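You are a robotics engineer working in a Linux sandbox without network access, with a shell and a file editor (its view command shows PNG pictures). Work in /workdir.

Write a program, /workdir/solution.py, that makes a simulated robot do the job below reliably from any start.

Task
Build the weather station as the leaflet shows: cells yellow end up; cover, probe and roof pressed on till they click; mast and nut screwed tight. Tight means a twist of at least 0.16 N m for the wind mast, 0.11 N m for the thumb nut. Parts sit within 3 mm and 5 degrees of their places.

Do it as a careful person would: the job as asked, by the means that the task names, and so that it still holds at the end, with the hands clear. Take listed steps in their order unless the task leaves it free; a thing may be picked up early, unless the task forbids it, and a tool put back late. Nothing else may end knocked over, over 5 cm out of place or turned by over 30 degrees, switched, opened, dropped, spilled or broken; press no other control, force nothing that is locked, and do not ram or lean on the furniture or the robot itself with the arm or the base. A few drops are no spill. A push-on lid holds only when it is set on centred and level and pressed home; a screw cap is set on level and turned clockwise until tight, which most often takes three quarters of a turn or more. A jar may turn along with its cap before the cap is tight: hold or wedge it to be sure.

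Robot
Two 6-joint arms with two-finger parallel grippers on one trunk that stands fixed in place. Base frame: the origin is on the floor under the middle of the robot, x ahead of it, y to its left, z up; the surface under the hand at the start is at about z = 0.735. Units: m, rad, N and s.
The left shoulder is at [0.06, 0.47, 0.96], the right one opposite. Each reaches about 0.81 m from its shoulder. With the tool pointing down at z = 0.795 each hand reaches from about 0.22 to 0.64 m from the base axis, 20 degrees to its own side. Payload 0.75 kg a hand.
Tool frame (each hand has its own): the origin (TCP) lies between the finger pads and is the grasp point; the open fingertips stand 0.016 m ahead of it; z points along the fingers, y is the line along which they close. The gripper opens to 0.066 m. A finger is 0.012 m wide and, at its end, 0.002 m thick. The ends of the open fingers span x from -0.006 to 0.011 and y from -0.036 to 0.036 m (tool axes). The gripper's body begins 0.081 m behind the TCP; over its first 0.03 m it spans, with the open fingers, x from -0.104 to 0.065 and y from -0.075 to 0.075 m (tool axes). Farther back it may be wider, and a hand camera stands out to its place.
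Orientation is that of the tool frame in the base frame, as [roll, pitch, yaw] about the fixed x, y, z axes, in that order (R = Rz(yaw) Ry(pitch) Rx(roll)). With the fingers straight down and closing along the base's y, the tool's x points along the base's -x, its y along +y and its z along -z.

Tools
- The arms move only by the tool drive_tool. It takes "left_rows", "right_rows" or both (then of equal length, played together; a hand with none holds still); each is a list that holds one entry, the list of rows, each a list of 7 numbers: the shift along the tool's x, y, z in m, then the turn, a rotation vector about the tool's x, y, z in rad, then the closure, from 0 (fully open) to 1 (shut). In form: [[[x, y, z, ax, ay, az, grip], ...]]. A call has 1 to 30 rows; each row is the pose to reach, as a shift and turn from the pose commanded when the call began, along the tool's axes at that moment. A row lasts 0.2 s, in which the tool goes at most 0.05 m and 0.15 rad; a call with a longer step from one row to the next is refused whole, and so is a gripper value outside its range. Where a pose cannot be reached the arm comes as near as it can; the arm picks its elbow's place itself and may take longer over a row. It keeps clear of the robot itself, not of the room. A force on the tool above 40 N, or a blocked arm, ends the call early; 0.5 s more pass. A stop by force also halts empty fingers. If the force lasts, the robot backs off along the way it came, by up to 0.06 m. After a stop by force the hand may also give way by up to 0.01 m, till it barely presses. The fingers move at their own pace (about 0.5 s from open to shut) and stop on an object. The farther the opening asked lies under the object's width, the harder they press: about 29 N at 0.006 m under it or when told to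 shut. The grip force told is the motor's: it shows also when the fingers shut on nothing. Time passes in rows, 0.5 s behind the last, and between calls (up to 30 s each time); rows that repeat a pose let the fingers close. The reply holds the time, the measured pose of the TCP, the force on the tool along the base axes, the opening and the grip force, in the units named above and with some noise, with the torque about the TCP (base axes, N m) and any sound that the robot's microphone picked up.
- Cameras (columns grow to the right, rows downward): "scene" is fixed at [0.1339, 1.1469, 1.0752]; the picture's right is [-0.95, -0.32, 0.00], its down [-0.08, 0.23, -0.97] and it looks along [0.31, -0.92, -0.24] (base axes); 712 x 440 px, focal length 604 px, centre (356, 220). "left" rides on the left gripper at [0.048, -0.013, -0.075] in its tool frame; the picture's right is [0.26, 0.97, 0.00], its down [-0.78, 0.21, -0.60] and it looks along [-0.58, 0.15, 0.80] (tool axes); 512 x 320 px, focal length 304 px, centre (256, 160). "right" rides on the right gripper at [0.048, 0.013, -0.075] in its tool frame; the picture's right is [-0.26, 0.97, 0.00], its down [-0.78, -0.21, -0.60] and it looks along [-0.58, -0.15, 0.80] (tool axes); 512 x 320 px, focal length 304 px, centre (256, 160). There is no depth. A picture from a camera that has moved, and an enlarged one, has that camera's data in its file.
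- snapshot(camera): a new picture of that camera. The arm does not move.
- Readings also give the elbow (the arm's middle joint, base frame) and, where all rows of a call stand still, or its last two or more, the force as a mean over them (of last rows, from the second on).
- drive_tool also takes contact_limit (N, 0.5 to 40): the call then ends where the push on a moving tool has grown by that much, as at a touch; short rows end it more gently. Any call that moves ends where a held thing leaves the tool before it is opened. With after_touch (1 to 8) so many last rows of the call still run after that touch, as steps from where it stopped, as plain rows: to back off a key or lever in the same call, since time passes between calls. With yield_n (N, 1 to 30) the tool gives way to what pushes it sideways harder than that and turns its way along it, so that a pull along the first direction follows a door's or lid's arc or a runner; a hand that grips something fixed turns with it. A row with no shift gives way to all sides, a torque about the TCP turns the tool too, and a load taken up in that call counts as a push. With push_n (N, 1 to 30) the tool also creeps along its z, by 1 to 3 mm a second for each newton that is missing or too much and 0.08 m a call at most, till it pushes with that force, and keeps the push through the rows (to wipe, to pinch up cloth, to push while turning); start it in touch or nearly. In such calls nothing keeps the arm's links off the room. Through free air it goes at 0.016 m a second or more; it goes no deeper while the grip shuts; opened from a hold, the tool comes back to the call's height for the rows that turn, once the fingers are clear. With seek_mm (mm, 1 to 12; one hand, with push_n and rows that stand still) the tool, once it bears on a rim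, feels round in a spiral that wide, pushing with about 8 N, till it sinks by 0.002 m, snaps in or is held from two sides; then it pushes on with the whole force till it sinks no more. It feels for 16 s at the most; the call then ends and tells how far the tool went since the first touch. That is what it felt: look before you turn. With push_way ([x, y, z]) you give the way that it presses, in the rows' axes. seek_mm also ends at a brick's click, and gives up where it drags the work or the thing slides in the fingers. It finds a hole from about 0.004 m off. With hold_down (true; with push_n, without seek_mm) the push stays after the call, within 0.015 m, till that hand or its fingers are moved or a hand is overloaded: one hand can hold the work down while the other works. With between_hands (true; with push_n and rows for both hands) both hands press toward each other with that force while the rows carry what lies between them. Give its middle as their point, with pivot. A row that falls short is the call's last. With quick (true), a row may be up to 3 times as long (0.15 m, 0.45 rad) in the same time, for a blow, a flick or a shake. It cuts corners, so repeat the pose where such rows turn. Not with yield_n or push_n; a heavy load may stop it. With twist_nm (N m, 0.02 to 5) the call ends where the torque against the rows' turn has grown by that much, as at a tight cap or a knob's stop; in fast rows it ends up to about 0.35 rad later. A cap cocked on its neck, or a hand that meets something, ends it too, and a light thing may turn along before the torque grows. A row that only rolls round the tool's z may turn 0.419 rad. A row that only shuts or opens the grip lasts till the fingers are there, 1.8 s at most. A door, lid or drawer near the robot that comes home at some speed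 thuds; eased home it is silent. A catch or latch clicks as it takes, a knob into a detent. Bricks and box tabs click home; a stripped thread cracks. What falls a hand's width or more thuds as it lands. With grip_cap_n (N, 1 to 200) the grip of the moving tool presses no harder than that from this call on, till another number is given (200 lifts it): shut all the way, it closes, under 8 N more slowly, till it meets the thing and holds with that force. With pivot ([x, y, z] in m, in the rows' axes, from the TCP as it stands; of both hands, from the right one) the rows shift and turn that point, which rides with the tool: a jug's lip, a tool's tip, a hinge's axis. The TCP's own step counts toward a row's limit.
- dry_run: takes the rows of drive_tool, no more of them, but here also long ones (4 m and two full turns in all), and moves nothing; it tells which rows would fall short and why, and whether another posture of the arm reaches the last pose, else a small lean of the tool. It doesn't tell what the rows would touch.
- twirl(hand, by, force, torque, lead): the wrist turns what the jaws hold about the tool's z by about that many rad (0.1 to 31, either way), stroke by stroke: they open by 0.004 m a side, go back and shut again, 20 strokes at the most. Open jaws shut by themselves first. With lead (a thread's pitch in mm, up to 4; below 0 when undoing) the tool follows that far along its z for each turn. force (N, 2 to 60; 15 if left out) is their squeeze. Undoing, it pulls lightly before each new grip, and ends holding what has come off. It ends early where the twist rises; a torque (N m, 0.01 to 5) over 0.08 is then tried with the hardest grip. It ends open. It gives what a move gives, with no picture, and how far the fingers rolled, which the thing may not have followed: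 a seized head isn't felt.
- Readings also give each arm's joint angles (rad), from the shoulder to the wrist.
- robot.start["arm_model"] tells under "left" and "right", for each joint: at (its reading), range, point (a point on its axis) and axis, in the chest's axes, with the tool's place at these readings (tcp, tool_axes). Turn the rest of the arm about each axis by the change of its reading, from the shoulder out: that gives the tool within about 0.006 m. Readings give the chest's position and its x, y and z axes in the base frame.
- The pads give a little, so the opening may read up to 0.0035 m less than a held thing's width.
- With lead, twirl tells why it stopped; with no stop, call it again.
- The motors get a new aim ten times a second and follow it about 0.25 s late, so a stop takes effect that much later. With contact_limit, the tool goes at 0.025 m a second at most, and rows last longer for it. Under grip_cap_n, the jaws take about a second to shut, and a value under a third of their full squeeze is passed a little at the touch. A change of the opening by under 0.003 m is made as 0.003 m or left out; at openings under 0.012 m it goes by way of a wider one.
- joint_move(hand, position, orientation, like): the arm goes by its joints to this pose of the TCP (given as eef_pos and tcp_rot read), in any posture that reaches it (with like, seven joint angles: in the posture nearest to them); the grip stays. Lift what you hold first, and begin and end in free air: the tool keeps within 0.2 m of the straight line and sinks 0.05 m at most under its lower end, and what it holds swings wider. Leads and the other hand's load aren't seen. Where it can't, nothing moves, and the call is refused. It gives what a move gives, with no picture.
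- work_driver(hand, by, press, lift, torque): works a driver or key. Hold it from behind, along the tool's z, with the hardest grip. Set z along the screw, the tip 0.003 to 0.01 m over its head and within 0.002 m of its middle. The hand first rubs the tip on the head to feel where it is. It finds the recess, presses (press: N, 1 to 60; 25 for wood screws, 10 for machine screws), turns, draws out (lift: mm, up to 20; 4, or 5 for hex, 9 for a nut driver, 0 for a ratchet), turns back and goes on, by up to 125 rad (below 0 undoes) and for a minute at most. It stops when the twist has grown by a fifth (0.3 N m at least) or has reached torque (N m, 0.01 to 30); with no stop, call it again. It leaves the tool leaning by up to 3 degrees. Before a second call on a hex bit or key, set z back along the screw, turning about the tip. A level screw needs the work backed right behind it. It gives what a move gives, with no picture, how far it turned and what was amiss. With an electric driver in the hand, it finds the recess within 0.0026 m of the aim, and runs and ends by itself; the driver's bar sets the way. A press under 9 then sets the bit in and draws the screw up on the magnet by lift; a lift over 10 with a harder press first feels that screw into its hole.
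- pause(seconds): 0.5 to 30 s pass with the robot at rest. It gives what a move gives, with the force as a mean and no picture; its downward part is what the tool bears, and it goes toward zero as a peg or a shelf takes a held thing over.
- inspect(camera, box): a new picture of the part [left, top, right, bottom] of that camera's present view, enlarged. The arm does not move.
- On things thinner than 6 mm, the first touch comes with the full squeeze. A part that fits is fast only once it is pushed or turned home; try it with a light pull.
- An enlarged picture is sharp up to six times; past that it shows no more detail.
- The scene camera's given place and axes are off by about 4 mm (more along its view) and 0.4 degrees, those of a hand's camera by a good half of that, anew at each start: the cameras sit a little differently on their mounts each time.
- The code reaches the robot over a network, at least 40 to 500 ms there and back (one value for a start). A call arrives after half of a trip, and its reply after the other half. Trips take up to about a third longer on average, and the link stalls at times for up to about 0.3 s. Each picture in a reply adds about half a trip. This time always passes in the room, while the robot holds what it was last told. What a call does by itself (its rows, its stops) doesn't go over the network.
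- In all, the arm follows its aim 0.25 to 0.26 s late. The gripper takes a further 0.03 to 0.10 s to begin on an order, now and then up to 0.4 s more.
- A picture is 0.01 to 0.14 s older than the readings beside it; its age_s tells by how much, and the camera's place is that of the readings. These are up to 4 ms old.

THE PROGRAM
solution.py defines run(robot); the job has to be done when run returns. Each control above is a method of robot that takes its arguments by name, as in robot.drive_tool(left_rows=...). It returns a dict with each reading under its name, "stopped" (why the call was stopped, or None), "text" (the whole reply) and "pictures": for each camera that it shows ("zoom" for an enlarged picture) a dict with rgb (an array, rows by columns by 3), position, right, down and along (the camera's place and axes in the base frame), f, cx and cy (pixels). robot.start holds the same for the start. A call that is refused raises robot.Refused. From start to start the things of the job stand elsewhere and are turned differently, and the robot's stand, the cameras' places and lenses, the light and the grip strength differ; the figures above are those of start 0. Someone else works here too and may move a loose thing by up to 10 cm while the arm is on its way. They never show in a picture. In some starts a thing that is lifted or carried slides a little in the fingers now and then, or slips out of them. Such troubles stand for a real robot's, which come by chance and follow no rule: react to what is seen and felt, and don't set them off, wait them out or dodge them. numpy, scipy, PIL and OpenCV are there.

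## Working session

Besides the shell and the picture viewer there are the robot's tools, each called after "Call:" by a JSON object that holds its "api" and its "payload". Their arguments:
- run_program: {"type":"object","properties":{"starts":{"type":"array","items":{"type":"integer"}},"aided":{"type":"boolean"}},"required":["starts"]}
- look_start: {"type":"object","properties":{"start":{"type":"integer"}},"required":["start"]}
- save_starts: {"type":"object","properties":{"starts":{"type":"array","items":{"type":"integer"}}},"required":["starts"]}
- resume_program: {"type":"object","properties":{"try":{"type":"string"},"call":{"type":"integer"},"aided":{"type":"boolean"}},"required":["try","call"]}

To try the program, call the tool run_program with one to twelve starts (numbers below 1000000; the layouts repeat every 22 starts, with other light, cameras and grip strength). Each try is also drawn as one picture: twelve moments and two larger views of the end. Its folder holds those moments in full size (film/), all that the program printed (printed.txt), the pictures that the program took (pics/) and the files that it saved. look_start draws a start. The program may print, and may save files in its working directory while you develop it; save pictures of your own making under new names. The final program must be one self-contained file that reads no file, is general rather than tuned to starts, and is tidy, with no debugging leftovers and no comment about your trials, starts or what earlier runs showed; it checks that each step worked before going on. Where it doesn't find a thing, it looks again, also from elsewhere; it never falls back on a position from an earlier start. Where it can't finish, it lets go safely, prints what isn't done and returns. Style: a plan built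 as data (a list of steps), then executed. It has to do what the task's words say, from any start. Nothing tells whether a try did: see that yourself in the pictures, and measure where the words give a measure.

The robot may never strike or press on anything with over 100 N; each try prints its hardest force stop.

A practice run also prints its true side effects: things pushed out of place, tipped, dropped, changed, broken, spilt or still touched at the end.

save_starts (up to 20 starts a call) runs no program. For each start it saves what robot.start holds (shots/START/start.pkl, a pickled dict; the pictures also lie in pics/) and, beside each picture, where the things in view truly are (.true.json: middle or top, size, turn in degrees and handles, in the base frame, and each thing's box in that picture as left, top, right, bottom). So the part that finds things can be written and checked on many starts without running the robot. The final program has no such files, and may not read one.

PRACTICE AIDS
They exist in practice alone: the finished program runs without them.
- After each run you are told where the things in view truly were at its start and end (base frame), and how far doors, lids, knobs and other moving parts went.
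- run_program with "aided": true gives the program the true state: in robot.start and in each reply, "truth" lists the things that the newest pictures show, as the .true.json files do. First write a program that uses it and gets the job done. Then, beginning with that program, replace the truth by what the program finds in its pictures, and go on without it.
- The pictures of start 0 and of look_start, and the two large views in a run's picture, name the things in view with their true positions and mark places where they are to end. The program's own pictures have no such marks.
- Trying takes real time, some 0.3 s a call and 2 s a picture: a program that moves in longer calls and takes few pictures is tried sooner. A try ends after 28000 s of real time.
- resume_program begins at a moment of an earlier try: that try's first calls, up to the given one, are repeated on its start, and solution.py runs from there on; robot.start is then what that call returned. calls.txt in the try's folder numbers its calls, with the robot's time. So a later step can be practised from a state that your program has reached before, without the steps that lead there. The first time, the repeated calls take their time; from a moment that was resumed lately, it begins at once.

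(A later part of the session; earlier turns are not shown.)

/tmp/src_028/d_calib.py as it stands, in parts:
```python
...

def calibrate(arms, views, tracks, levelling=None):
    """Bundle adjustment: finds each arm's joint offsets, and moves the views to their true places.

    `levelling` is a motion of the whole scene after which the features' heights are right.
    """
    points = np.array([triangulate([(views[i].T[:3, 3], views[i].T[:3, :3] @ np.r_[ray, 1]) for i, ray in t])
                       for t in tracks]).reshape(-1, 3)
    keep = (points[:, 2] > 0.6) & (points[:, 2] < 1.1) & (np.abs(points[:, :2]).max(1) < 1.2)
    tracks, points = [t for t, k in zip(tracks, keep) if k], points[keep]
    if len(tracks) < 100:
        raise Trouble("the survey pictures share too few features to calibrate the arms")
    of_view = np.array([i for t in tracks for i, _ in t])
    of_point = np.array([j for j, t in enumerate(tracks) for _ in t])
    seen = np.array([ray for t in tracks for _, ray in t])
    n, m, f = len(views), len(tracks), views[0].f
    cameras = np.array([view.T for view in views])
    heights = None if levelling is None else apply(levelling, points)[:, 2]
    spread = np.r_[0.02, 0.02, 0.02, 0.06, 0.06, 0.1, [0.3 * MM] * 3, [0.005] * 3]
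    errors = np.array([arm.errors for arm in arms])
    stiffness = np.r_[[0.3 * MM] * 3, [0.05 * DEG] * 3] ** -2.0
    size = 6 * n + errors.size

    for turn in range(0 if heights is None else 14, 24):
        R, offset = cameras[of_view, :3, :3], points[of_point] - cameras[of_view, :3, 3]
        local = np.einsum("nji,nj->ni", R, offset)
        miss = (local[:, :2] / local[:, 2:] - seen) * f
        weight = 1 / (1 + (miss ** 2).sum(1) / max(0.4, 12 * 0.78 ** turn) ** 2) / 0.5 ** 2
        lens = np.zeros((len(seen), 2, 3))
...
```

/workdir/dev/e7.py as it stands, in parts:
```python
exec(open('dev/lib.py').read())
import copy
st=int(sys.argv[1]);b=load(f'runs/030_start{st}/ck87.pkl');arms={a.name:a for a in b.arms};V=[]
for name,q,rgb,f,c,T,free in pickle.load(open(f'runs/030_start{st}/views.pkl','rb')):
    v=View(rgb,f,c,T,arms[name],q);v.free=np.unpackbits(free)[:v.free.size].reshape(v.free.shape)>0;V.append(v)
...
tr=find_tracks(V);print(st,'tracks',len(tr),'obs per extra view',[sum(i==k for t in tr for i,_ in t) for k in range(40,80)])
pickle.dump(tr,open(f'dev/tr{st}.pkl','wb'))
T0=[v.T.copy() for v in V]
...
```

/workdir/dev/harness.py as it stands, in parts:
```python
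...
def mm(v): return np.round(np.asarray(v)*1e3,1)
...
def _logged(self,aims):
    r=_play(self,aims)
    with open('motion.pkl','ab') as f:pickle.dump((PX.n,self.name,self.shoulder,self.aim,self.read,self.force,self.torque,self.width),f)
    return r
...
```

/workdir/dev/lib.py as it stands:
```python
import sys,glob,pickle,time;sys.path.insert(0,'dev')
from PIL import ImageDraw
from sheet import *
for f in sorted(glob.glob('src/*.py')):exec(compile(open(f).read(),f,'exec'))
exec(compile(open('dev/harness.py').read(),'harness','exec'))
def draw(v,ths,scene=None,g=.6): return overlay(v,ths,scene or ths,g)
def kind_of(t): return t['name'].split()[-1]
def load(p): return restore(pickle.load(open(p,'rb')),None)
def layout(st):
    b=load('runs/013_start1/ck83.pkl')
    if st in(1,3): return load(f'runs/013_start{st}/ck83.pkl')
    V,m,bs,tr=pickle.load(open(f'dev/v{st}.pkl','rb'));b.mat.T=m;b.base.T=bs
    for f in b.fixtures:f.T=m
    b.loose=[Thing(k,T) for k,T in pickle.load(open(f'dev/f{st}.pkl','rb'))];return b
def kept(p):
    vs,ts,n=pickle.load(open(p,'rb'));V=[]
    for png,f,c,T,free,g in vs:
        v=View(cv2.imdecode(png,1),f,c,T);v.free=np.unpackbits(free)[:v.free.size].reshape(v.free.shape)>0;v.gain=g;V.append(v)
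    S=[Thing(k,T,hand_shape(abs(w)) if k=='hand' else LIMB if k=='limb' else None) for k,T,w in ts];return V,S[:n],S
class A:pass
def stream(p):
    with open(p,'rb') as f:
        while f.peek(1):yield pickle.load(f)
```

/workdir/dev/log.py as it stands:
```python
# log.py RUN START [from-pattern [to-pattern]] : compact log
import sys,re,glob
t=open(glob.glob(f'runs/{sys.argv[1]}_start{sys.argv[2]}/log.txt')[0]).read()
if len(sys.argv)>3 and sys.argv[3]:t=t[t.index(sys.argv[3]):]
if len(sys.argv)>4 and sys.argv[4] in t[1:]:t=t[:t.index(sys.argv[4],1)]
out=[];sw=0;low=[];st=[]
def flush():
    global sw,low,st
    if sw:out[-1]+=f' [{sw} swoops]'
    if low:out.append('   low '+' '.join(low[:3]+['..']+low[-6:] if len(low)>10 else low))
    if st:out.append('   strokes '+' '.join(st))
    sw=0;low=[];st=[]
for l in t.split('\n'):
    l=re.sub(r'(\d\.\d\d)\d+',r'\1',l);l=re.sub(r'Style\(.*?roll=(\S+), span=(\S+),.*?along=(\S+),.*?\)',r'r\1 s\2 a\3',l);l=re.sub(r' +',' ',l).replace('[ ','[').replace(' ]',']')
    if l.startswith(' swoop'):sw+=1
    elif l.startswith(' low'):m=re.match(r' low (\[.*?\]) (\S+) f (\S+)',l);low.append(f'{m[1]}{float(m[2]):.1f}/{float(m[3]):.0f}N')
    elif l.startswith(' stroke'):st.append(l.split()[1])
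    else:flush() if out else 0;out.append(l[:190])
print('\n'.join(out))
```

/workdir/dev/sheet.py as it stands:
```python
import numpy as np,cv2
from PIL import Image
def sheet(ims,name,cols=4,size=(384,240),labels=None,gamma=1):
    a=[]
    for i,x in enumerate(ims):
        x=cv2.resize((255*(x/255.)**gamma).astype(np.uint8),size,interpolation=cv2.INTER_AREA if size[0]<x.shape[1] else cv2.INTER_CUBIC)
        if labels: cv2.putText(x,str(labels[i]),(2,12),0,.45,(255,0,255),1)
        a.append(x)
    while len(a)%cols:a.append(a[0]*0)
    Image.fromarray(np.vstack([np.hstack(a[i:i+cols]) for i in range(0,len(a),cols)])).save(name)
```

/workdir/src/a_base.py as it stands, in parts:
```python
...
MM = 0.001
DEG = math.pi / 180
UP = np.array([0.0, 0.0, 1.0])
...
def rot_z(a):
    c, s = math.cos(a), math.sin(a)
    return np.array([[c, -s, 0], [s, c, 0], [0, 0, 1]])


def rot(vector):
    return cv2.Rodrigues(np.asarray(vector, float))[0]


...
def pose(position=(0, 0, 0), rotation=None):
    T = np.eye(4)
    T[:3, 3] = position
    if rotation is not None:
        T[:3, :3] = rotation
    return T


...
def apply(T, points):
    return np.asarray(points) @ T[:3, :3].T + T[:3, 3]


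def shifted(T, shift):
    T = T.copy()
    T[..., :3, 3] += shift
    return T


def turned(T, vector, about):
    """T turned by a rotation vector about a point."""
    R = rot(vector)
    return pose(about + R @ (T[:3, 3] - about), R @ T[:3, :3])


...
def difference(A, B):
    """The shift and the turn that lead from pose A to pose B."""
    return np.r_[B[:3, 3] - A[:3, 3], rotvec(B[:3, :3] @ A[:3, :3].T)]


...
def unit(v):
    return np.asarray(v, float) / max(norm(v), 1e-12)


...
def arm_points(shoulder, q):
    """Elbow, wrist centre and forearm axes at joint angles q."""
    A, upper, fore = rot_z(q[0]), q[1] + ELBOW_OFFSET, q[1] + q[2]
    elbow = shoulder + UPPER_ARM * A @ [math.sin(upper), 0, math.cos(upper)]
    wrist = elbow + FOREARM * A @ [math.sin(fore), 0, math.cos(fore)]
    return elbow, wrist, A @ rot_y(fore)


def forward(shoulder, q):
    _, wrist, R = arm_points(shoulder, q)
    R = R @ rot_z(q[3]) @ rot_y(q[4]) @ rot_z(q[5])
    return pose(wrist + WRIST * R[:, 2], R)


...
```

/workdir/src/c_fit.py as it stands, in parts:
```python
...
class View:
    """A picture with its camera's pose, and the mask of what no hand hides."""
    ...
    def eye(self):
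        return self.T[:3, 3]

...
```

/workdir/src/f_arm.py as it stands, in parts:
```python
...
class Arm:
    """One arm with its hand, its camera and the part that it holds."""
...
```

```bash
cd /workdir && export OMP_NUM_THREADS=1 OPENBLAS_NUM_THREADS=1 && cat > dev/e8.py <<'E'
exec(open('dev/lib.py').read())
src=open('src/d_calib.py').read();src=src[src.index('def calibrate'):]
src=src.replace("spread = np.r_[0.02, 0.02, 0.02, 0.06, 0.06, 0.1, [0.3 * MM] * 3, [0.005] * 3]","spread = SPREAD").replace("[0.3 * MM] * 3, [0.05 * DEG] * 3]","[TIE * MM] * 3, [TIE/6 * DEG] * 3]")
src+="    ties=np.array([difference(v.arm.camera_at(v.q,v.arm.errors),v.T) for v in views]);return (np.log1p((miss**2).sum(1)/.16)*.16/.25).sum(),(ties**2*stiffness).sum(),((errors/spread)**2).sum()\n"
exec(src)
def grav(sh,q):
    el,wr,R=arm_points(sh,q);T=forward(sh,q);A=rot_z(q[0]);com=wr+.09*T[:3,2];g=-UP
    t2=np.cross((el-sh)*.5*.8+((el+wr)/2-sh)*.9+(com-sh)*.9,g)@A[:,1]*9.8;t3=np.cross(((el+wr)/2-el)*.9+(com-el)*.9,g)@A[:,1]*9.8
    m=np.cross((com-wr)*.9,g)*9.8
    return np.array([0,t2,t3,m@R[:,2],m@(R@rot_z(q[3]))[:,1],0])
def camera_at(s,q,e):
    qq=q+e[:6]+grav(s.shoulder,q)*np.r_[0,e[12:16],0];T=forward(s.shoulder,qq);el,wr,_=arm_points(s.shoulder,qq)
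    T=shifted(T,e[16:19]+e[19]*unit(el-s.shoulder)+e[20]*unit(wr-el)+e[21]*T[:3,2]);T=turned(T,np.r_[e[22:24],0],s.shoulder)
    return T@pose(e[6:9],rot(e[9:12]))@s.mount
Arm.camera_at=camera_at
def setup(st):
    b=load(f'runs/030_start{st}/ck87.pkl');arms={a.name:a for a in b.arms};V=[]
    for name,q,rgb,f,c,T,free in pickle.load(open(f'runs/030_start{st}/views.pkl','rb')):V.append(View(rgb,f,c,T,arms[name],q))
    for a in b.arms:a.errors=np.r_[a.errors,np.zeros(12)]
    return b,V,pickle.load(open(f'dev/tr{st}.pkl','rb'))
base=np.r_[.02,.02,.02,.06,.06,.1,[.3*MM]*3,[.005]*3,[1e-7]*12];TIE=.3
if __name__=='__main__':
  for st in map(int,sys.argv[1:]):
    for tag,ix,val in(('base',[],0),('mount',[6,7,8],.003),('flex',[12,13,14,15],.01),('shoulder',[16,17,18],.005),('links',[19,20],.003),('tilt',[22,23],.01)):
        b,V,tr=setup(st);SPREAD=base.copy();SPREAD[ix]=val;c=calibrate(b.arms,V,tr,np.eye(4))
        print(st,tag,np.round(c),round(sum(c)),[mm(a.errors[ix]) for a in b.arms],[mm(a.errors[[1,2,4]]) for a in b.arms],flush=True)
E
time ((python3 dev/e8.py 2 7) > /tmp/a.txt & (python3 dev/e8.py 16 13) > /tmp/b.txt; wait); cat /tmp/a.txt /tmp/b.txt | sed 's/array//g'
```

```text
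2 base [2767.  314.   29.] 3110 [([], dtype=float64), ([], dtype=float64)] [([-1.4,  4.1, 41.7]), ([-16.2,  20.7, -15.4])]
2 mount [2766.  304.   10.] 3080 [([-0.3, -0.8, -0.1]), ([ 0.7,  0.7, -2.3])] [([-1.7,  4.3, 41.4]), ([-15.5,  20.8, -14.8])]
2 flex [2617.  106.   47.] 2770 [([ 0.6, -0.6, -0.2, -2. ]), ([  1. ,  -1.4, -11.4, -10.6])] [([-4.9,  5.9, 41.7]), ([-21.4,  26.4, -15.9])]
2 shoulder [2563.   60.   17.] 2640 [([-1. ,  2.1,  4.6]), ([ 1. , -2.3, 13.5])] [([ 6.2,  0. , 38.9]), ([  9. ,   6.1, -17.6])]
2 links [2758.  295.   24.] 3077 [([-0.6,  0. ]), ([ 2.4, -1. ])] [([-1.9,  4. , 41.6]), ([-13.2,  19.4, -15.9])]
2 tilt [2541.   38.   13.] 2592 [([ 4.2, -6.2]), ([  6.7, -17. ])] [([ 3.6,  1.5, 39.9]), ([  9.1,  10.7, -17.7])]
7 base [2815.   29.    8.] 2852 [([], dtype=float64), ([], dtype=float64)] [([-5.6,  9.5, 56.4]), ([-1.1, -0. , -6.1])]
7 mount [2816.   28.    6.] 2849 [([-0.2,  0.4, -0.4]), ([-0.2, -0.2,  0.5])] [([-5.5,  9.5, 56.6]), ([-1.5,  0.2, -6.3])]
7 flex [2803.   18.   10.] 2832 [([ 0.1, -0.5, -0.5, -2.6]), ([-0.2, -0.2,  2.6,  2.7])] [([-6.5, 12.2, 56.3]), ([-0.5,  0.5, -5.5])]
7 shoulder [2814.   23.    7.] 2844 [([1.7, 0.6, 1.7]), ([-1.8, -0.5, -1.3])] [([-2.4,  7.7, 56.1]), ([-3.3,  1. , -5.9])]
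7 links [2814.   27.    9.] 2849 [([-0.8,  0.1]), ([-0.3,  0. ])] [([-6.4,  9.7, 56.3]), ([-1. , -0.3, -5.9])]
7 tilt [2798.   17.    8.] 2823 [([-0.7, -4.5]), ([-2.2,  4.4])] [([-0.3,  8.1, 55.7]), ([-8.4,  2.8, -5.7])]
16 base [2633.  123.   14.] 2769 [([], dtype=float64), ([], dtype=float64)] [([-1.8, -1.9, 36.8]), ([ -8.8,   8.1, -15.6])]
16 mount [2612.  120.    5.] 2737 [([-0.3,  0.3,  0.2]), ([ 0. , -0.3, -1.8])] [([-2.4, -1.5, 36.6]), ([ -8.5,   8.4, -15.1])]
16 flex [2527.   67.   15.] 2608 [([0.2, 0.3, 3.2, 1. ]), ([ 0.5, -1.3, -7. , -5.7])] [([-5.6, -0.4, 36.3]), ([ -9.3,  10.8, -15.3])]
16 shoulder [2530.   52.    9.] 2590 [([ 0.5,  2.1, -1. ]), ([-0.5, -2. ,  7.9])] [([-4.2, -0.8, 36.6]), ([  5.5,   0.4, -17.8])]
16 links [2613.  117.   10.] 2740 [([-1.1, -1.2]), ([ 1.2, -0.1])] [([-1. , -3.1, 36.1]), ([ -8. ,   8.1, -15.3])]
16 tilt [2468.   32.    7.] 2507 [([-0.3,  3.3]), ([  4.3, -11.1])] [([-5.5, -0.8, 37.3]), ([  9.1,   0.6, -17.4])]
13 base [2735.   32.    9.] 2777 [([], dtype=float64), ([], dtype=float64)] [([-2.8,  0.8, -2.4]), ([  1.1,  -2.5, -37.9])]
13 mount [2731.   30.    5.] 2767 [([ 0.2, -0.1, -0.7]), ([-0.6,  0.7,  0.4])] [([-2.6,  0.9, -2.3]), ([  0.5,  -2.1, -38.1])]
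13 flex [2721.   24.    9.] 2753 [([ 0.1, -0.4, -3.8, -1.7]), ([ 0.2, -0.2,  1.9,  0.2])] [([-1.8,  0.8, -2.3]), ([ -2.1,   0.1, -38.4])]
13 shoulder [2725.   25.    8.] 2757 [([1.8, 0.2, 2.2]), ([-1.8,  0. ,  0.2])] [([ 1.5, -1.4, -3.2]), ([  1.1,  -2.3, -38.2])]
13 links [2734.   28.    7.] 2768 [([1. , 0.6]), ([-1. , -0.4])] [([-3.1,  1.6, -2. ]), ([  0.3,  -2.2, -38.8])]
13 tilt [2720.   22.    7.] 2749 [([-0.8, -4.3]), ([-0.7,  1.1])] [([ 3.2, -1.6, -3.4]), ([ -0.8,  -1.9, -37.8])]
real	1m9.141s
user	2m7.930s
sys	0m0.583s
```

```bash
cd /workdir && export OMP_NUM_THREADS=1 OPENBLAS_NUM_THREADS=1 && cat > dev/e9.py <<'E'
__name__='x';exec(open('dev/e8.py').read())
base[[22,23]]=.02
for st in map(int,sys.argv[1:]):
    for tag,ix,val in(('tilt',[22,23],.02),('mount',[6,7,8],.003),('flex',[12,13,14,15],.01),('shoulder',[16,17,18],.005),('links',[19,20],.003)):
        b,V,tr=setup(st);SPREAD=base.copy();SPREAD[ix]=val;c=calibrate(b.arms,V,tr,np.eye(4))
        print(st,tag,np.round(c),round(sum(c)),[mm(a.errors[ix]) for a in b.arms],[mm(a.errors[[1,2,4,22,23]]) for a in b.arms],flush=True)
        if tag=='tilt':
            full=[v.T for v in V];b2,V2,_=setup(st);t2=[t for t in([o for o in t if o[0]<40] for t in tr) if len(t)>2];calibrate(b2.arms,V2[:40],t2,np.eye(4))
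            tgt=lambda T:apply(T,[0,0,.2])
            for lo in(0,20,40,60):
                d=np.array([tgt(v.arm.camera_at(v.q,v.arm.errors))-tgt(T) for v,T in zip(V2[lo:lo+20],full[lo:])]);print('   survey-only',lo,mm(d.mean(0)),mm(d.std(0)),mm(np.abs(d-d.mean(0)).max(0)))
E
time ((python3 dev/e9.py 2 7) > /tmp/a.txt & (python3 dev/e9.py 16 13) > /tmp/b.txt; wait); cat /tmp/a.txt /tmp/b.txt | sed 's/array//g'
```

```text
2 tilt [2541.   38.   10.] 2589 [([ 4.2, -6.3]), ([  6.7, -17.1])] [([ 3.7,  1.5, 39.9,  4.2, -6.3]), ([  9.2,  10.7, -17.7,   6.7, -17.1])]
   survey-only 0 [-0.5 -0.5  0.7] [0.2 0.2 0.1] [0.5 0.3 0.3]
   survey-only 20 [-0.5 -0.1  0.6] [0.2 0.3 0.2] [0.3 0.5 0.5]
   survey-only 40 [-0.  -0.5  0.9] [0.4 0.4 0.3] [0.9 0.9 0.6]
   survey-only 60 [0.1 0.1 1.1] [0.3 0.3 0.3] [0.5 0.7 0.5]
2 mount [2540.   37.    9.] 2586 [([-0.1,  0.3,  0.5]), ([-0. ,  0.2, -0.4])] [([ 3.9,  1.2, 39.7,  4.1, -6.6]), ([  9. ,  10.8, -17.7,   6.6, -17. ])]
2 flex [2538.   31.   10.] 2579 [([ 0.2, -0.4,  1.6,  0. ]), ([ 0.2, -0.4, -0.7, -0.6])] [([ 2. ,  2.9, 40.3,  3.9, -5.9]), ([  5.4,  13. , -17.5,   6.3, -15.8])]
2 shoulder [2523.   33.   10.] 2566 [([-0.9,  1.7, -0.1]), ([ 1. , -1.9,  2.3])] [([ 5.1,  0.6, 39.6,  2.5, -6.5]), ([ 11.5,   8.3, -17.9,   6.5, -15. ])]
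2 links [2532.   32.   10.] 2574 [([-1.6, -0.4]), ([-0.6, -0.6])] [([ 5. , -0.4, 39.8,  3.8, -7. ]), ([ 10.8,   9. , -17.9,   6.8, -17.4])]
7 tilt [2798.   17.    7.] 2823 [([-0.7, -4.5]), ([-2.2,  4.5])] [([-0.3,  8.1, 55.7, -0.7, -4.5]), ([-8.5,  2.8, -5.7, -2.2,  4.5])]
   survey-only 0 [-0.2 -0.3  0.2] [0.2 0.2 0.4] [0.3 0.3 0.7]
   survey-only 20 [-0.3 -0.1 -0.2] [0.1 0.2 0.4] [0.3 0.3 0.9]
   survey-only 40 [0.4 0.2 0.5] [0.3 0.2 0.4] [0.5 0.6 0.9]
   survey-only 60 [-0.3  0.2 -0. ] [0.2 0.1 0.2] [0.4 0.2 0.6]
7 mount [2798.   16.    5.] 2820 [([-0.4,  0.5, -0.1]), ([-0.2, -0.2,  0. ])] [([-0.3,  8.2, 55.8, -0.6, -4.8]), ([-8.5,  2.8, -5.7, -2.2,  4.5])]
7 flex [2795.   14.    8.] 2817 [([ 0.1, -0.2,  1.6, -1.1]), ([-0. , -0.3, -0.1,  0. ])] [([-1. ,  9.9, 55.5, -1.1, -4.6]), ([-8.1,  3.5, -5.3, -2.2,  4.8])]
7 shoulder [2794.   16.    8.] 2817 [([1.6, 0.8, 1.3]), ([-1.7, -0.7,  3.4])] [([ 0.7,  7.4, 55.5, -1.3, -3.1]), ([-7.6,  1.8, -6. , -2.8,  8.5])]
7 links [2795.   15.    8.] 2818 [([-1. , -0.1]), ([0. , 0.1])] [([-0.7,  8.1, 55.4, -0.8, -4.7]), ([-8.5,  2.6, -5.5, -2.2,  4.6])]
16 tilt [2468.   32.    6.] 2506 [([-0.3,  3.3]), ([  4.3, -11.2])] [([-5.5, -0.8, 37.3, -0.3,  3.3]), ([  9.2,   0.5, -17.4,   4.3, -11.2])]
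   survey-only 0 [-0.2 -0.3 -0.1] [0.1 0.2 0.1] [0.2 0.4 0.4]
   survey-only 20 [-0.7 -0.2  0.6] [0.2 0.3 0.3] [0.3 0.5 0.6]
   survey-only 40 [-0.   0.1 -0. ] [0.4 0.2 0.3] [0.6 0.7 0.6]
   survey-only 60 [-0.  -0.2  1.2] [0.2 0.2 0.4] [0.4 0.4 0.9]
16 mount [2467.   32.    5.] 2504 [([-0.1,  0.2, -0.1]), ([-0.3, -0.1, -0.1])] [([-5.8, -0.6, 37.3, -0.3,  3.4]), ([  8.8,   0.7, -17.3,   4.2, -11.1])]
16 flex [2462.   26.    6.] 2495 [([ 0.3,  0. ,  1.4, -0.5]), ([ 0.2, -0.1,  1.2,  1.6])] [([-9.5,  1.2, 36.8, -0.3,  3.8]), ([  7.8,   1.3, -17.3,   4.8, -11.8])]
16 shoulder [2447.   27.    6.] 2480 [([0.7, 3. , 1.5]), ([-0.6, -2.9,  1.8])] [([-4.9, -1.5, 36.9, -0.9,  5.2]), ([ 10.5,  -0.5, -18. ,   5. ,  -9.3])]
16 links [2455.   28.    8.] 2491 [([-1.2, -1.3]), ([-0.8, -0.9])] [([-4. , -2.3, 36.6, -0.4,  3. ]), ([ 10.5,  -0.5, -18. ,   4.7, -11.4])]
13 tilt [2720.   22.    7.] 2749 [([-0.8, -4.4]), ([-0.8,  1.1])] [([ 3.2, -1.6, -3.4, -0.8, -4.4]), ([ -0.9,  -1.9, -37.8,  -0.8,   1.1])]
   survey-only 0 [-0.  -0.5 -0.1] [0.2 0.3 0.2] [0.5 0.5 0.3]
   survey-only 20 [-0.4 -0.8  0.4] [0.3 0.3 0.2] [0.5 0.7 0.6]
   survey-only 40 [-0.3 -1.2 -0.1] [0.5 0.2 0.2] [1.  0.5 0.3]
   survey-only 60 [ 0.3 -1.   0.8] [0.2 0.2 0.2] [0.5 0.4 0.4]
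13 mount [2718.   20.    5.] 2743 [([ 0.2, -0.2, -0.2]), ([-0.5,  0.6,  0.4])] [([ 3.2, -1.5, -3.3, -0.9, -4.2]), ([ -0.9,  -1.8, -38. ,  -0.5,   0.9])]
13 flex [2716.   17.    6.] 2739 [([-0.1,  0. , -0.7,  1. ]), ([ 0.2, -0.2,  0.8, -1. ])] [([ 5.6, -2.8, -3.2, -1.3, -5.2]), ([ -5.1,   1.1, -38.4,  -1.2,   2. ])]
13 shoulder [2720.   21.    7.] 2748 [([ 1.7,  0.1, -0.9]), ([-1.7,  0.1,  0.3])] [([ 2.9, -1.2, -3.3, -1.1, -5.4]), ([ -0.6,  -2.2, -37.8,  -1.1,   1.3])]
13 links [2720.   18.    6.] 2744 [([0.6, 0.4]), ([-1. , -0.3])] [([ 2.6, -0.9, -3. , -0.7, -4.1]), ([ -0.9,  -2. , -38.6,  -0.6,   0.7])]
real	1m0.686s
user	1m55.479s
sys	0m0.427s
```

```bash
cd /workdir
python3 dev/log.py 029 7 "" "TROUBLE nut the station" | cut -c1-230 | grep -v "^ \[" | head -90
```

```text
#### step 11 mast
stock 16 {} [('cell', np.float64(0.43)), ('cell', np.float64(0.39))]
== checkpoint 87 stock real=196 cpu=31 sim=123
examine mast (0.88, 112) 0.69 [-0.6 -1.6 3.6]mm [-0.3 0.2 0.5]deg [536.5 -169.9 838.5] 0.31
hold right 35.00 r0 s18 aNone 0.39 direct
pre (0.91, 44) 0.92 [0.3 0. 0.2]mm [-0. -0. 0.]deg [2 swoops]
shut 16.70 18 [-0.2 -0.1 -0.3]mm [-0.1 -0.1 0.2]deg
 track (0.81, 217) base [0.4 -0.8 0.1]mm [-0. -0. -0.1]deg host [0.4 -0.8 0.1]mm [-0. -0. -0.1]deg
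measure (0.89, 105) 0.70 (0.82, 219) [109, 100.44, 91.14] in hand [1.2 -0.1 1.9]mm [0.1 0.3 0.2]deg open False [3 swoops]
aligned True [-0.4 0.6 13.3]
   low [0.2 0.1]11.2/0N [0.1 -0.3]9.8/0N [0.3 0.1]9.8/0N [-0.4 -0.]5.8/1N [-0.4 -0.]5.8/0N [-0.2 0.2]5.6/2N
lowered True False [-0.6 0.4 5.6]
 track (0.89, 123) base [-0.3 -0.2 -0.2]mm [-0.1 -0. 0.2]deg host [-0.3 -0.2 -0.2]mm [-0.1 -0. 0.2]deg
check mast 0.71 [0.71 0.67 0.44] [-0.4 -0.5 3.1] 0.26
wind mast left 40.00 57.00 -57.00
pre (0.89, 43) 0.90 [0.3 0.5 0.3]mm [0.2 -0.1 0.]deg [2 swoops]
 idle [-0.15 0.16 0.2]
   strokes 0.18 0.18 0.17
wind mast collar left 51.00 18.00 -18.00
pre (0.75, 37) 0.64 [-0.1 -0.5 0.]mm [-0.1 0. -0.]deg [4 swoops]
 idle [0.23 0.32 0.3]
   strokes 0.14 0.11 0.10 0.14 0.08 0.19 0.14 0.13 0.19 -0.01 0.10 0.15 0.11 0.11 0.14 0.17 0.09 0.12 0.15 0.15 0.10 -0.01 0.17 0.13 0.22 0.16 0.08 0.17 0.14 0.43 0.18 -0.15
TROUBLE mast the mast does not come tight
 track (0.73, 102) base [0.6 -0.9 -0.1]mm [-0. 0. -0.2]deg host [0.6 -0.9 -0.1]mm [-0. 0. -0.2]deg
check mast 0.78 [0.78 0.68 0.32] [0.1 -0.3 0.2] 0.13
wind mast left 40.00 57.00 -57.00
pre (0.84, 39) 0.85 [0.1 0.3 0.5]mm [0.1 -0.1 -0.]deg [2 swoops]
 idle [0.22 0.16 0.18]
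   strokes 0.29 0.27 0.24
wind mast collar left 51.00 18.00 -18.00
pre (0.87, 43) 0.67 [-0.2 -0.2 0.7]mm [-0.1 0. 0.]deg [4 swoops]
 idle [0.31 0.21 0.17]
   strokes 0.12 0.13 0.08 0.11 0.04 0.16 0.16 0.17 0.18 0.08 0.17 0.38 0.20
 track (0.69, 99) base [-2.2 -0.6 -0.]mm [0. 0. -1.7]deg host [-2.2 -0.6 -0.]mm [0. 0. -1.7]deg
check mast 0.67 [0.67 0.48 0.3] [1.2 -2.5 0.7] 0.41
== checkpoint 404 done mast real=1578 cpu=43 sim=825
#### step 12 rotor
stock 15 {} [('cell', np.float64(0.44)), ('cell', np.float64(0.42))]
== checkpoint 488 stock real=1710 cpu=59 sim=952
examine rotor (0.87, 156) 0.62 [-0.4 0.3 1.7]mm [0.2 0.1 0.]deg [710. -382.4 754.3] 6.86
hold right 44.00 r0 s21.6 aNone 0.76 direct
pre (0.77, 49) 0.57 [-0.3 0.1 -0.7]mm [-0. 0.1 0.1]deg [3 swoops]
shut 20.50 21.60 [0.8 1. -0.4]mm [0. 0.1 0.3]deg
 track (0.83, 51) base [-2.1 -0.1 -0.]mm [0. 0. -0.1]deg host [-2.7 -0.4 0.2]mm [-0. 0.1 -0.1]deg
measure (0.76, 144) 0.60 (0.96, 49) [141, 130.20, 130.20] in hand [-1.6 -0.3 0.7]mm [-2.1 -0.3 -2.2]deg open False [4 swoops]
aligned True [0.3 -0.1 75.3]
   low [0. 0.1]71.3/0N [0.4 0.2]67.1/0N [0.3 0.2]60.4/0N .. [0.5 0.8]20.3/0N [0.4 0.1]13.2/0N [0.8 0.5]6.3/0N [0.3 0.2]3.0/0N [0.6 0.2]0.8/0N [1. 0.6]0.7/0N
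lowered True False [-1.2 -0.2 0.7]
 track (0.76, 125) base [0.5 0.4 0.]mm [-0. 0.1 -0.6]deg host [0.1 0.1 -0.]mm [-0.2 -0.1 -0.6]deg
check rotor 0.68 [0.68 0.63 0.63 0.04 0.02 0.01 0.01 0.01] [-0.2 0.1 0.6] 0.13
== checkpoint 536 done rotor real=1914 cpu=63 sim=1084
#### step 13 ring
examine ring (0.74, 176) 0.58 [0.5 1.7 0.2]mm [1.3 0.3 2.6]deg [443.2 -241.4 749.1] 0.03
hold right 40.00 r0 s22 aNone 0.50 direct
pre (0.80, 83) 0.66 [-0.5 -1.7 -0.6]mm [0.1 0. -0.]deg [2 swoops]
shut 20.10 22 [-0.3 -0.3 0.1]mm [0.2 0.1 -0.1]deg
 track (0.86, 76) base [0.3 0.5 0.1]mm [0.1 -0.1 0.7]deg host [1.3 1.4 0.2]mm [0.5 -0.6 0.6]deg
measure (0.54, 126) 0.40 (0.93, 84) [140, 71.61, 76.26] in hand [1. 0.4 -1.9]mm [1.6 1. -1.3]deg open False [3 swoops]
aligned True [0.6 -0. 44.1]
   low [-0.2 -0.3]41.7/0N [-0.1 -0.5]39.8/0N [0.4 -0.1]39.4/0N .. [0.3 -0.6]4.3/0N [0.5 -0.5]4.3/0N [-0.1 -0.6]0.3/1N [1.2 -0.5]-0.8/0N [1. -0.5]-2.4/1N [0.1 -0.3]-2.8/1N
lowered True False [1.1 0.2 -2.8]
 track (0.78, 130) base [0.5 0.9 1.1]mm [-0. 0.3 -0.5]deg host [-0.2 -0.4 1.3]mm [-0.4 0.2 -0.4]deg
check ring 0.61 [0.61 0.56 0.18 0.05 0.06 0.03 0.11 0.06] [0.5 -0.1 -0.5] 1.49
== checkpoint 586 done ring real=2130 cpu=68 sim=1204
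#### step 14 vane
examine vane (0.76, 97) 0.71 [0.4 -0.9 1.]mm [-0.5 0.3 -0.4]deg [642.7 -118.8 765.9] 0.86
hold right 44.00 r0 s22 aNone 1.21 direct
pre (0.86, 44) 0.84 [-0.5 0.1 -0.9]mm [-0. -0. -0.]deg [4 swoops]
shut 20.30 22 [-0.6 -1. 0.2]mm [-0.1 0.1 0.]deg
 track (0.52, 161) base [0.2 -1.3 -0.9]mm [-0.1 -0. -0.1]deg host [1.6 -1.5 -1.1]mm [-0.1 -0.4 -0.3]deg
measure (0.67, 113) 0.53 (0.62, 187) [121, 105.09, 110.67] in hand [-0.8 -0.6 -1.]mm [0.8 -0.1 -0.4]deg open False [2 swoops]
aligned True [0.6 -0.2 36.4]
   low [-0.1 -1.3]32.6/0N [0.5 -0.8]30.0/0N [0.2 -0.8]27.6/0N [-0. -0.9]22.0/0N [0.7 -0.6]15.0/0N [0.5 -0.8]7.8/0N [0.5 -0.8]2.8/0N [0.3 -0.8]1.2/0N [0.3 -0.8]0.9/0N
lowered True False [1. 0.2 0.9]
 track (0.61, 193) base [-1. -0.4 -0.1]mm [-0.1 0.2 0.]deg host [-1.9 -0.4 -0.2]mm [-0.2 0.5 0.4]deg
check vane 0.60 [0.6 0.55 0.28 0.05 0.03 0.01 0. 0.33] [-0.1 0.4 0.5] 0.86
== checkpoint 630 done vane real=2294 cpu=75 sim=1317
#### step 15 nut
examine nut (0.80, 139) 0.76 [0.8 1.6 0.5]mm [0.4 0. 2.]deg [569.2 -216.7 753.4] 0.01
hold right 44.00 r0 s26 aNone 0.66 direct
pre (0.76, 67) 0.72 [-0.2 -0.7 -1.]mm [-0. -0. -0.]deg [2 swoops]
shut 24.70 26 [-1.1 -0. -0.3]mm [0.5 -0.1 0.2]deg
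 track (0.75, 156) base [0.5 0.1 0.6]mm [-0.1 -0.2 -0.4]deg host [0.6 -0.2 0.7]mm [-0.1 -0.3 -0.5]deg
measure (0.80, 146) 0.67 (0.74, 155) [141, 105.09, 135.78] in hand [-1.4 -0.1 -1.8]mm [-0.2 -2.4 -0.2]deg open False [6 swoops]
aligned True [-0.5 0. 12.6]
   low [0.3 0.2]10.9/0N [1.2 -0.]10.0/0N [1.7 0.]10.0/0N [1. 0.1]9.8/1N [0.7 0.]9.8/3N [0.5 -0.3]9.9/5N
lowered False False [-0.8 0.4 9.9]
 track (0.73, 146) base [0. -0.1 0.3]mm [0. 0. 0.1]deg host [-0.1 0.1 0.5]mm [0.1 0.1 0.1]deg
measure (0.79, 142) 0.66 (0.74, 150) [148, 138.57, 135.78] in hand [-0.6 -0.1 0.4]mm [-0.8 -2.4 -0.1]deg open False [4 swoops]
aligned True [0.1 -0.4 14.3]
```

```bash
cd /workdir && python3 dev/log.py 029 7 "#### step 15" "== checkpoint" | cut -c1-230 | grep -v "^ \[" | sed -n 13,45p; grep -n -A48 "^wind nut" runs/029_start7/log.txt | grep stroke | head -48 | cut -c1-130 | sed 's/  */ /g'
```

```text
aligned True [0.1 -0.4 14.3]
   low [0.2 -0.5]11.4/0N [0.8 0.]9.7/0N [0.9 -0.]9.7/0N [1. -0.]9.6/1N [1. 0.]9.6/3N [0.7 -0.4]9.5/5N
lowered False False [-0.3 0.2 9.5]
 track (0.70, 139) base [-1.3 0.2 -0.1]mm [-0.1 0.2 -0.2]deg host [-2.1 -0.2 0.1]mm [-0.3 0.4 -0.2]deg
measure (0.76, 137) 0.63 (0.67, 133) [153, 140.43, 140.43] in hand [-0.1 1.1 0.1]mm [-0.4 -2.1 1.]deg open False [5 swoops]
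aligned True [0.2 -0. 13.]
   low [-0.1 -0.1]9.3/0N [1.2 0.]9.4/0N [0.6 0.1]8.9/1N [0.7 0.3]8.6/2N [0.2 0.1]8.5/3N [0.3 -0.]8.2/6N
lowered False False [-0.1 0.1 8.2]
 track (0.69, 145) base [0.5 -1. 0.]mm [0.2 -0.2 0.2]deg host [1.6 0.5 0.4]mm [0.6 -0.5 0.4]deg
measure (0.78, 124) 0.66 (0.74, 150) [139, 132.06, 128.34] in hand [-0.6 -1. -1.3]mm [-0.2 -2.8 0.1]deg open False [3 swoops]
aligned True [0.7 0.3 13.8]
   low [0.5 0.3]12.2/0N [0.5 0.7]9.7/0N [0.7 0.7]9.6/0N [0.8 0.7]9.6/1N [-1.4 0.4]10.3/3N [-2.2 0.3]10.0/5N [-2.5 0.3]10.0/7N [-4.4 0.2]10.5/10N
lowered False False [4.5 -1.9 10.5]
TROUBLE nut the nut does not go in
TROUBLE nut the right arm finds no free way [2 swoops]
   low [0.1 0.]4.0/0N [0.3 -0.4]1.6/0N [0.5 -0.5]1.2/0N [0.7 0.1]1.1/1N
down [-0.1 -2.4 -1.1]mm [-0.6 0. 0.4]deg
stock 12 {} [('cell', np.float64(0.42)), ('cell', np.float64(0.41))]

692- stroke 0.07 [ 4.6 3.6 -1.2] [-0.03 -0.34 0.25] [-19.78 -0.4 -0.6 ] 24.90
693- stroke 0.03 [ 3.4 3.3 -2.5] [-0.29 -0.25 0.21] [-15.56 -0.27 -0.3 ] 24.50
694- stroke 0.07 [ 3.8 3.8 -3.2] [-0.09 -0.48 0.25] [-22.36 -0.7 -0.2 ] 24.90
695- stroke 0.09 [ 3.7 3. -3.1] [-0.22 -0.37 0.27] [-21.19 -0.31 -0.4 ] 24.90
696- stroke -0.11 [ 3.8 3.3 -4.8] [ 0.01 -0.11 0.07] [ 0.72 -0.36 2.1 ] 24.50
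697- stroke 0.06 [ 2.9 3.6 -4.9] [ 0.05 -0.41 0.24] [-21.22 -0.07 -0.4 ] 24.90
698- stroke 0.09 [ 3. 3. -5.5] [-0.1 -0.44 0.27] [-22.77 0.07 0. ] 25.10
699- stroke 0.04 [ 3. 3.3 -4.8] [-0.22 -0.23 0.22] [-22.13 0.39 0. ] 24.50
700- stroke 0.04 [ 2.8 2.8 -4.8] [-0.02 -0.39 0.22] [-21.72 -0.08 0.6 ] 24.70
701- stroke 0.06 [ 2.9 3. -6. ] [-0.12 -0.39 0.24] [-14.45 -0.16 -0.5 ] 25.10
702- stroke 0.04 [ 3.3 2.6 -5. ] [-0.26 -0.3 0.22] [-21.88 -0.17 -0.1 ] 24.70
703- stroke 0.08 [ 2.4 2.7 -7.1] [-0.14 -0.43 0.26] [-21.72 -0.11 -0.5 ] 24.70
704- stroke 0.08 [ 4.3 3.3 -6.7] [-0.32 -0.35 0.26] [-22.1 1.26 0.5 ] 24.90
705- stroke 0.10 [ 2.7 2.8 -7.1] [-0.1 -0.41 0.28] [-21.24 -0.97 -0.8 ] 24.70
706- stroke 0.07 [ 2.8 2.7 -7.8] [-0.31 -0.36 0.25] [-21.63 -0.01 0.5 ] 24.70
707- stroke 0.04 [ 2.2 2.4 -8.3] [-0.08 -0.21 0.22] [-22.99 0.37 -0.6 ] 24.90
708- stroke 0.04 [ 2.8 2.5 -7.5] [-0.11 -0.37 0.22] [-20.47 -0.33 0.3 ] 24.90
709- stroke 0.25 [ 2.7 1.6 -8.8] [-0.23 -0.26 0.43] [-21.36 0.63 -0.3 ] 24.90
710- stroke 0.14 [ 1.4 1.3 -8.4] [-0.19 -0.13 0.32] [-15.95 -0.11 -0.3 ] 24.90
718- stroke 0.17 [ 0.7 1.3 -1.6] [-0.12 -0.31 0.33] [-18.99 -0.65 -0.1 ] 24.90
719- stroke 0.21 [ 0.9 1.3 -2. ] [-0.08 -0.38 0.37] [-19.93 -1.39 0.2 ] 24.90
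720- stroke 0.12 [ 1.3 1.4 -2.7] [-0.13 -0.22 0.28] [-14.97 -0.69 0. ] 24.90
721- stroke 0.28 [-14. -12.5 -3.1] [-0.08 -0.22 0.44] [-19.77 -5.23 0.3 ] 21.30
```

```bash
cd /workdir && sed -n 686,692p runs/029_start7/log.txt | cut -c1-200; sed -n 711,730p runs/029_start7/log.txt | cut -c1-260; grep -h "^  \[" runs/029_start*/log.txt | sed 's/^ *\[[0-9]*\]//' | sed 's/[-0-9.]\+/N/g' | cut -c1-330 | sort | uniq -c | sort -rn | head -20
```

```text
check nut 0.56 [0.28 0.56 0.56] [ 0.4 -0.7 11.1] 0.42
wind nut left 40.00 60.00 -60.00
pre (0.7777777777777778, 70) 0.71 [-0.4  0.9 -1.1]mm [-0. -0. -0.]deg
    swoop [-0.4 -0.6  0.5] [  0.9  12.7 -22.2  -5.6  10.2   4.8]
    swoop [0.4 0.4 0.2] [ -0.1  11.3 -18.8  -4.    6.5   4.5]
  idle [0.21 0.11 0.21]
  stroke 0.07 [ 4.6  3.6 -1.2] [-0.03 -0.34  0.25] [-19.78  -0.4   -0.6 ] 24.90
  track (0.7602339181286549, 130) base [ 0.2 -0.4 -0.1]mm [-0.   0.  -0.5]deg host [-1.5 -1.3 -0.3]mm [-0.5  0.6 -1. ]deg
check nut 0.58 [0.58 0.54 0.53] [0.4 0.3 3.6] 1.25
wind nut left 40.00 60.00 -60.00
pre (0.7528089887640449, 67) 0.69 [-0.4 -0.1 -0.6]mm [-0. -0.  0.]deg
    swoop [-1.  -1.  -0.6] [  0.7  12.5 -21.3  -2.   11.8   3. ]
    swoop [0.1 0.2 0.4] [ -0.6  12.5 -20.2   1.7  10.2  -1.9]
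  idle [0.19 0.17 0.13]
  stroke 0.17 [ 0.7  1.3 -1.6] [-0.12 -0.31  0.33] [-18.99  -0.65  -0.1 ] 24.90
  stroke 0.21 [ 0.9  1.3 -2. ] [-0.08 -0.38  0.37] [-19.93  -1.39   0.2 ] 24.90
  stroke 0.12 [ 1.3  1.4 -2.7] [-0.13 -0.22  0.28] [-14.97  -0.69   0.  ] 24.90
  stroke 0.28 [-14.  -12.5  -3.1] [-0.08 -0.22  0.44] [-19.77  -5.23   0.3 ] 21.30
GAVE UP nut
      7  {} None heard: snap
```

```bash
cd /workdir && export OMP_NUM_THREADS=1 OPENBLAS_NUM_THREADS=1 && cp -r src dev/src_029 && cat dev/sub.py dev/lint.py && grep -n "forward(\|\.joints(\|errors\|adrift\|arm_points" src/*.py | grep -v "^src/a_" | cut -c1-175
```

```text
def sub(f,a,b,n=1):
    f=f if '/' in f else __import__('glob').glob(f'src/{f}_*.py')[0]
    s=open(f).read();assert s.count(a)==n,(f,a,s.count(a));open(f,'w').write(s.replace(a,b))
import symtable,builtins,sys,ast,re
s=open('solution.py').read();t=symtable.symtable(s,'s','exec');top={x.get_name() for x in t.get_symbols() if x.is_assigned() or x.is_imported() or x.is_namespace()}
used=set()
def walk(t):
    for x in t.get_symbols():
        if x.is_referenced() and (x.is_global() or t.get_type()=='module'):
            used.add(x.get_name())
            if x.get_name() not in top and not hasattr(builtins,x.get_name()): print('undefined',x.get_name(),'in',t.get_name())
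    for c in t.get_children(): walk(c)
walk(t);print('unused',sorted(top-used))
tree=ast.parse(s);attrs={n.attr for n in ast.walk(tree) if isinstance(n,ast.Attribute)}
defs={f.name for c in ast.walk(tree) if isinstance(c,ast.ClassDef) for f in c.body if isinstance(f,ast.FunctionDef)}
stored={n.attr for n in ast.walk(tree) if isinstance(n,ast.Attribute) and isinstance(n.ctx,ast.Store)}|{n.target.id for n in ast.walk(tree) if isinstance(n,ast.AnnAssign)}
print('unused methods',sorted(d for d in defs-attrs if not d.startswith('__')))
print('unknown attrs',sorted({n.attr for n in ast.walk(tree) if isinstance(n,ast.Attribute) and isinstance(n.value,ast.Name) and n.value.id in('self','arm','hold','step','thing','site','builder','watcher')}-defs-stored))
src/d_calib.py:81:    errors = np.array([arm.errors for arm in arms])
src/d_calib.py:83:    size = 6 * n + errors.size
src/d_calib.py:111:        g[6 * n:] = (errors / spread ** 2).ravel()
src/d_calib.py:116:            model = view.arm.camera_at(view.q, errors[a])
src/d_calib.py:117:            slopes = [difference(model, view.arm.camera_at(view.q, errors[a] + d)) / 1e-4
src/d_calib.py:125:        errors += step[6 * n:].reshape(errors.shape)
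src/d_calib.py:130:    for arm, error in zip(arms, errors):
src/d_calib.py:131:        arm.errors = error
src/f_arm.py:23:        self.errors = np.zeros(12)      # joint offsets, then the camera's shift and turn on its mount
src/f_arm.py:27:        self.aim, self.bias, self.adrift = self.read, np.zeros(6), True
src/f_arm.py:43:        return self.joints(self.read) + self.errors[:6]
src/f_arm.py:47:        return forward(self.shoulder, self.q)
src/f_arm.py:54:        elbow, wrist, _ = arm_points(self.shoulder, self.q)
src/f_arm.py:58:        return np.minimum(joint_margin(q), joint_margin(q - self.errors[:6]) + 0.05) > 0
src/f_arm.py:75:            self.adrift |= "out of reach" in reply["text"]
src/f_arm.py:77:                self.aim, self.adrift = self.read, True
src/f_arm.py:83:        reach = norm((forward(self.shoulder, q)[:3, 3] - self.shoulder)[:2])
src/f_arm.py:88:        here, commands = self.q, [self.joints(self.aim)]
src/f_arm.py:94:                lead = np.where(way, sag + way * backlash + self.bias - self.errors[:6], lead)
src/f_arm.py:100:                poses = [forward(self.shoulder, q) for q in np.linspace(a, b, count + 1)]
src/f_arm.py:122:        return list(self.joints(np.array([between(start, T, (k + 1) / count) for k in range(count)])))
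src/f_arm.py:129:        aim = forward(self.shoulder, self.joints(self.read) + self.slack(self.q)[0])
src/f_arm.py:134:        self.aim, self.bias, self.adrift = aim, np.zeros(6), False
src/f_arm.py:138:        end, above = (self.joints(shifted(T, up * UP)) for up in (0, SWOOP))
src/f_arm.py:149:        self.follow([self.joints(turned(T, a * UP, centre)) for a in angles], free=False)
src/f_arm.py:165:        heights = [apply(forward(self.shoulder, q + d), point)[2] for d in np.vstack([1e-4 * np.eye(6), np.zeros(6)])]
src/f_arm.py:174:        top, lead = self.hand, self.joints(self.aim) - self.q
src/f_arm.py:179:            q = self.joints(shifted(top, (before - stride - start) * UP))
src/f_arm.py:180:            aim = forward(self.shoulder, q + lead + force * self.pressing(q, point))
src/f_arm.py:190:        aim = forward(self.shoulder, self.q + self.slack(self.q)[0] + self.bias - self.errors[:6])
src/f_arm.py:211:    def camera_at(self, q, errors):
src/f_arm.py:212:        return forward(self.shoulder, q + errors[:6]) @ pose(errors[6:9], rot(errors[9:])) @ self.mount
src/f_arm.py:216:        return pose(self.errors[6:9], rot(self.errors[9:])) @ self.mount
src/f_arm.py:229:        q = self.joints(camera_pose(picture) @ inv(self.given_mount))
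src/f_arm.py:239:        view.T, view.gain = self.camera_at(view.q, self.errors), self.gain
src/g_room.py:48:        T, (elbow, wrist, _) = forward(self.arm.shoulder, q), arm_points(self.arm.shoulder, q)
src/g_room.py:61:        places = lambda q: np.array([forward(arm.shoulder, q)[:3, 3], *arm_points(arm.shoulder, q)[:2]])
src/g_room.py:75:            T = forward(arm.shoulder, q)
src/g_room.py:77:            return [arm.joints(shifted(T, lift)) for lift in lifts]
src/g_room.py:82:                T = forward(arm.shoulder, q)
src/g_room.py:84:                yield arm.joints(T)
src/h_grasp.py:122:        near = arm.in_range(arm.joints(hands))
src/h_grasp.py:133:            paths = arm.joints(np.stack(poses + [shifted(last, away / 2), shifted(last, away)], 1))
src/h_grasp.py:226:        qs = arm.joints(hands)
src/i_bench.py:26:    return arm.joints(pose((x, arm.side * y, z), R))
src/i_bench.py:73:        if parked and arm.adrift:
src/i_bench.py:132:            qs = arm.joints(pose(middle, axes) @ mounts)
src/k_build.py:150:        self.go(arm, arm.joints(thing.T @ hold.grip @ pose(hold.away)))
src/k_build.py:190:        self.go(arm, arm.joints(shifted(hand, UP * site.rise)))
```

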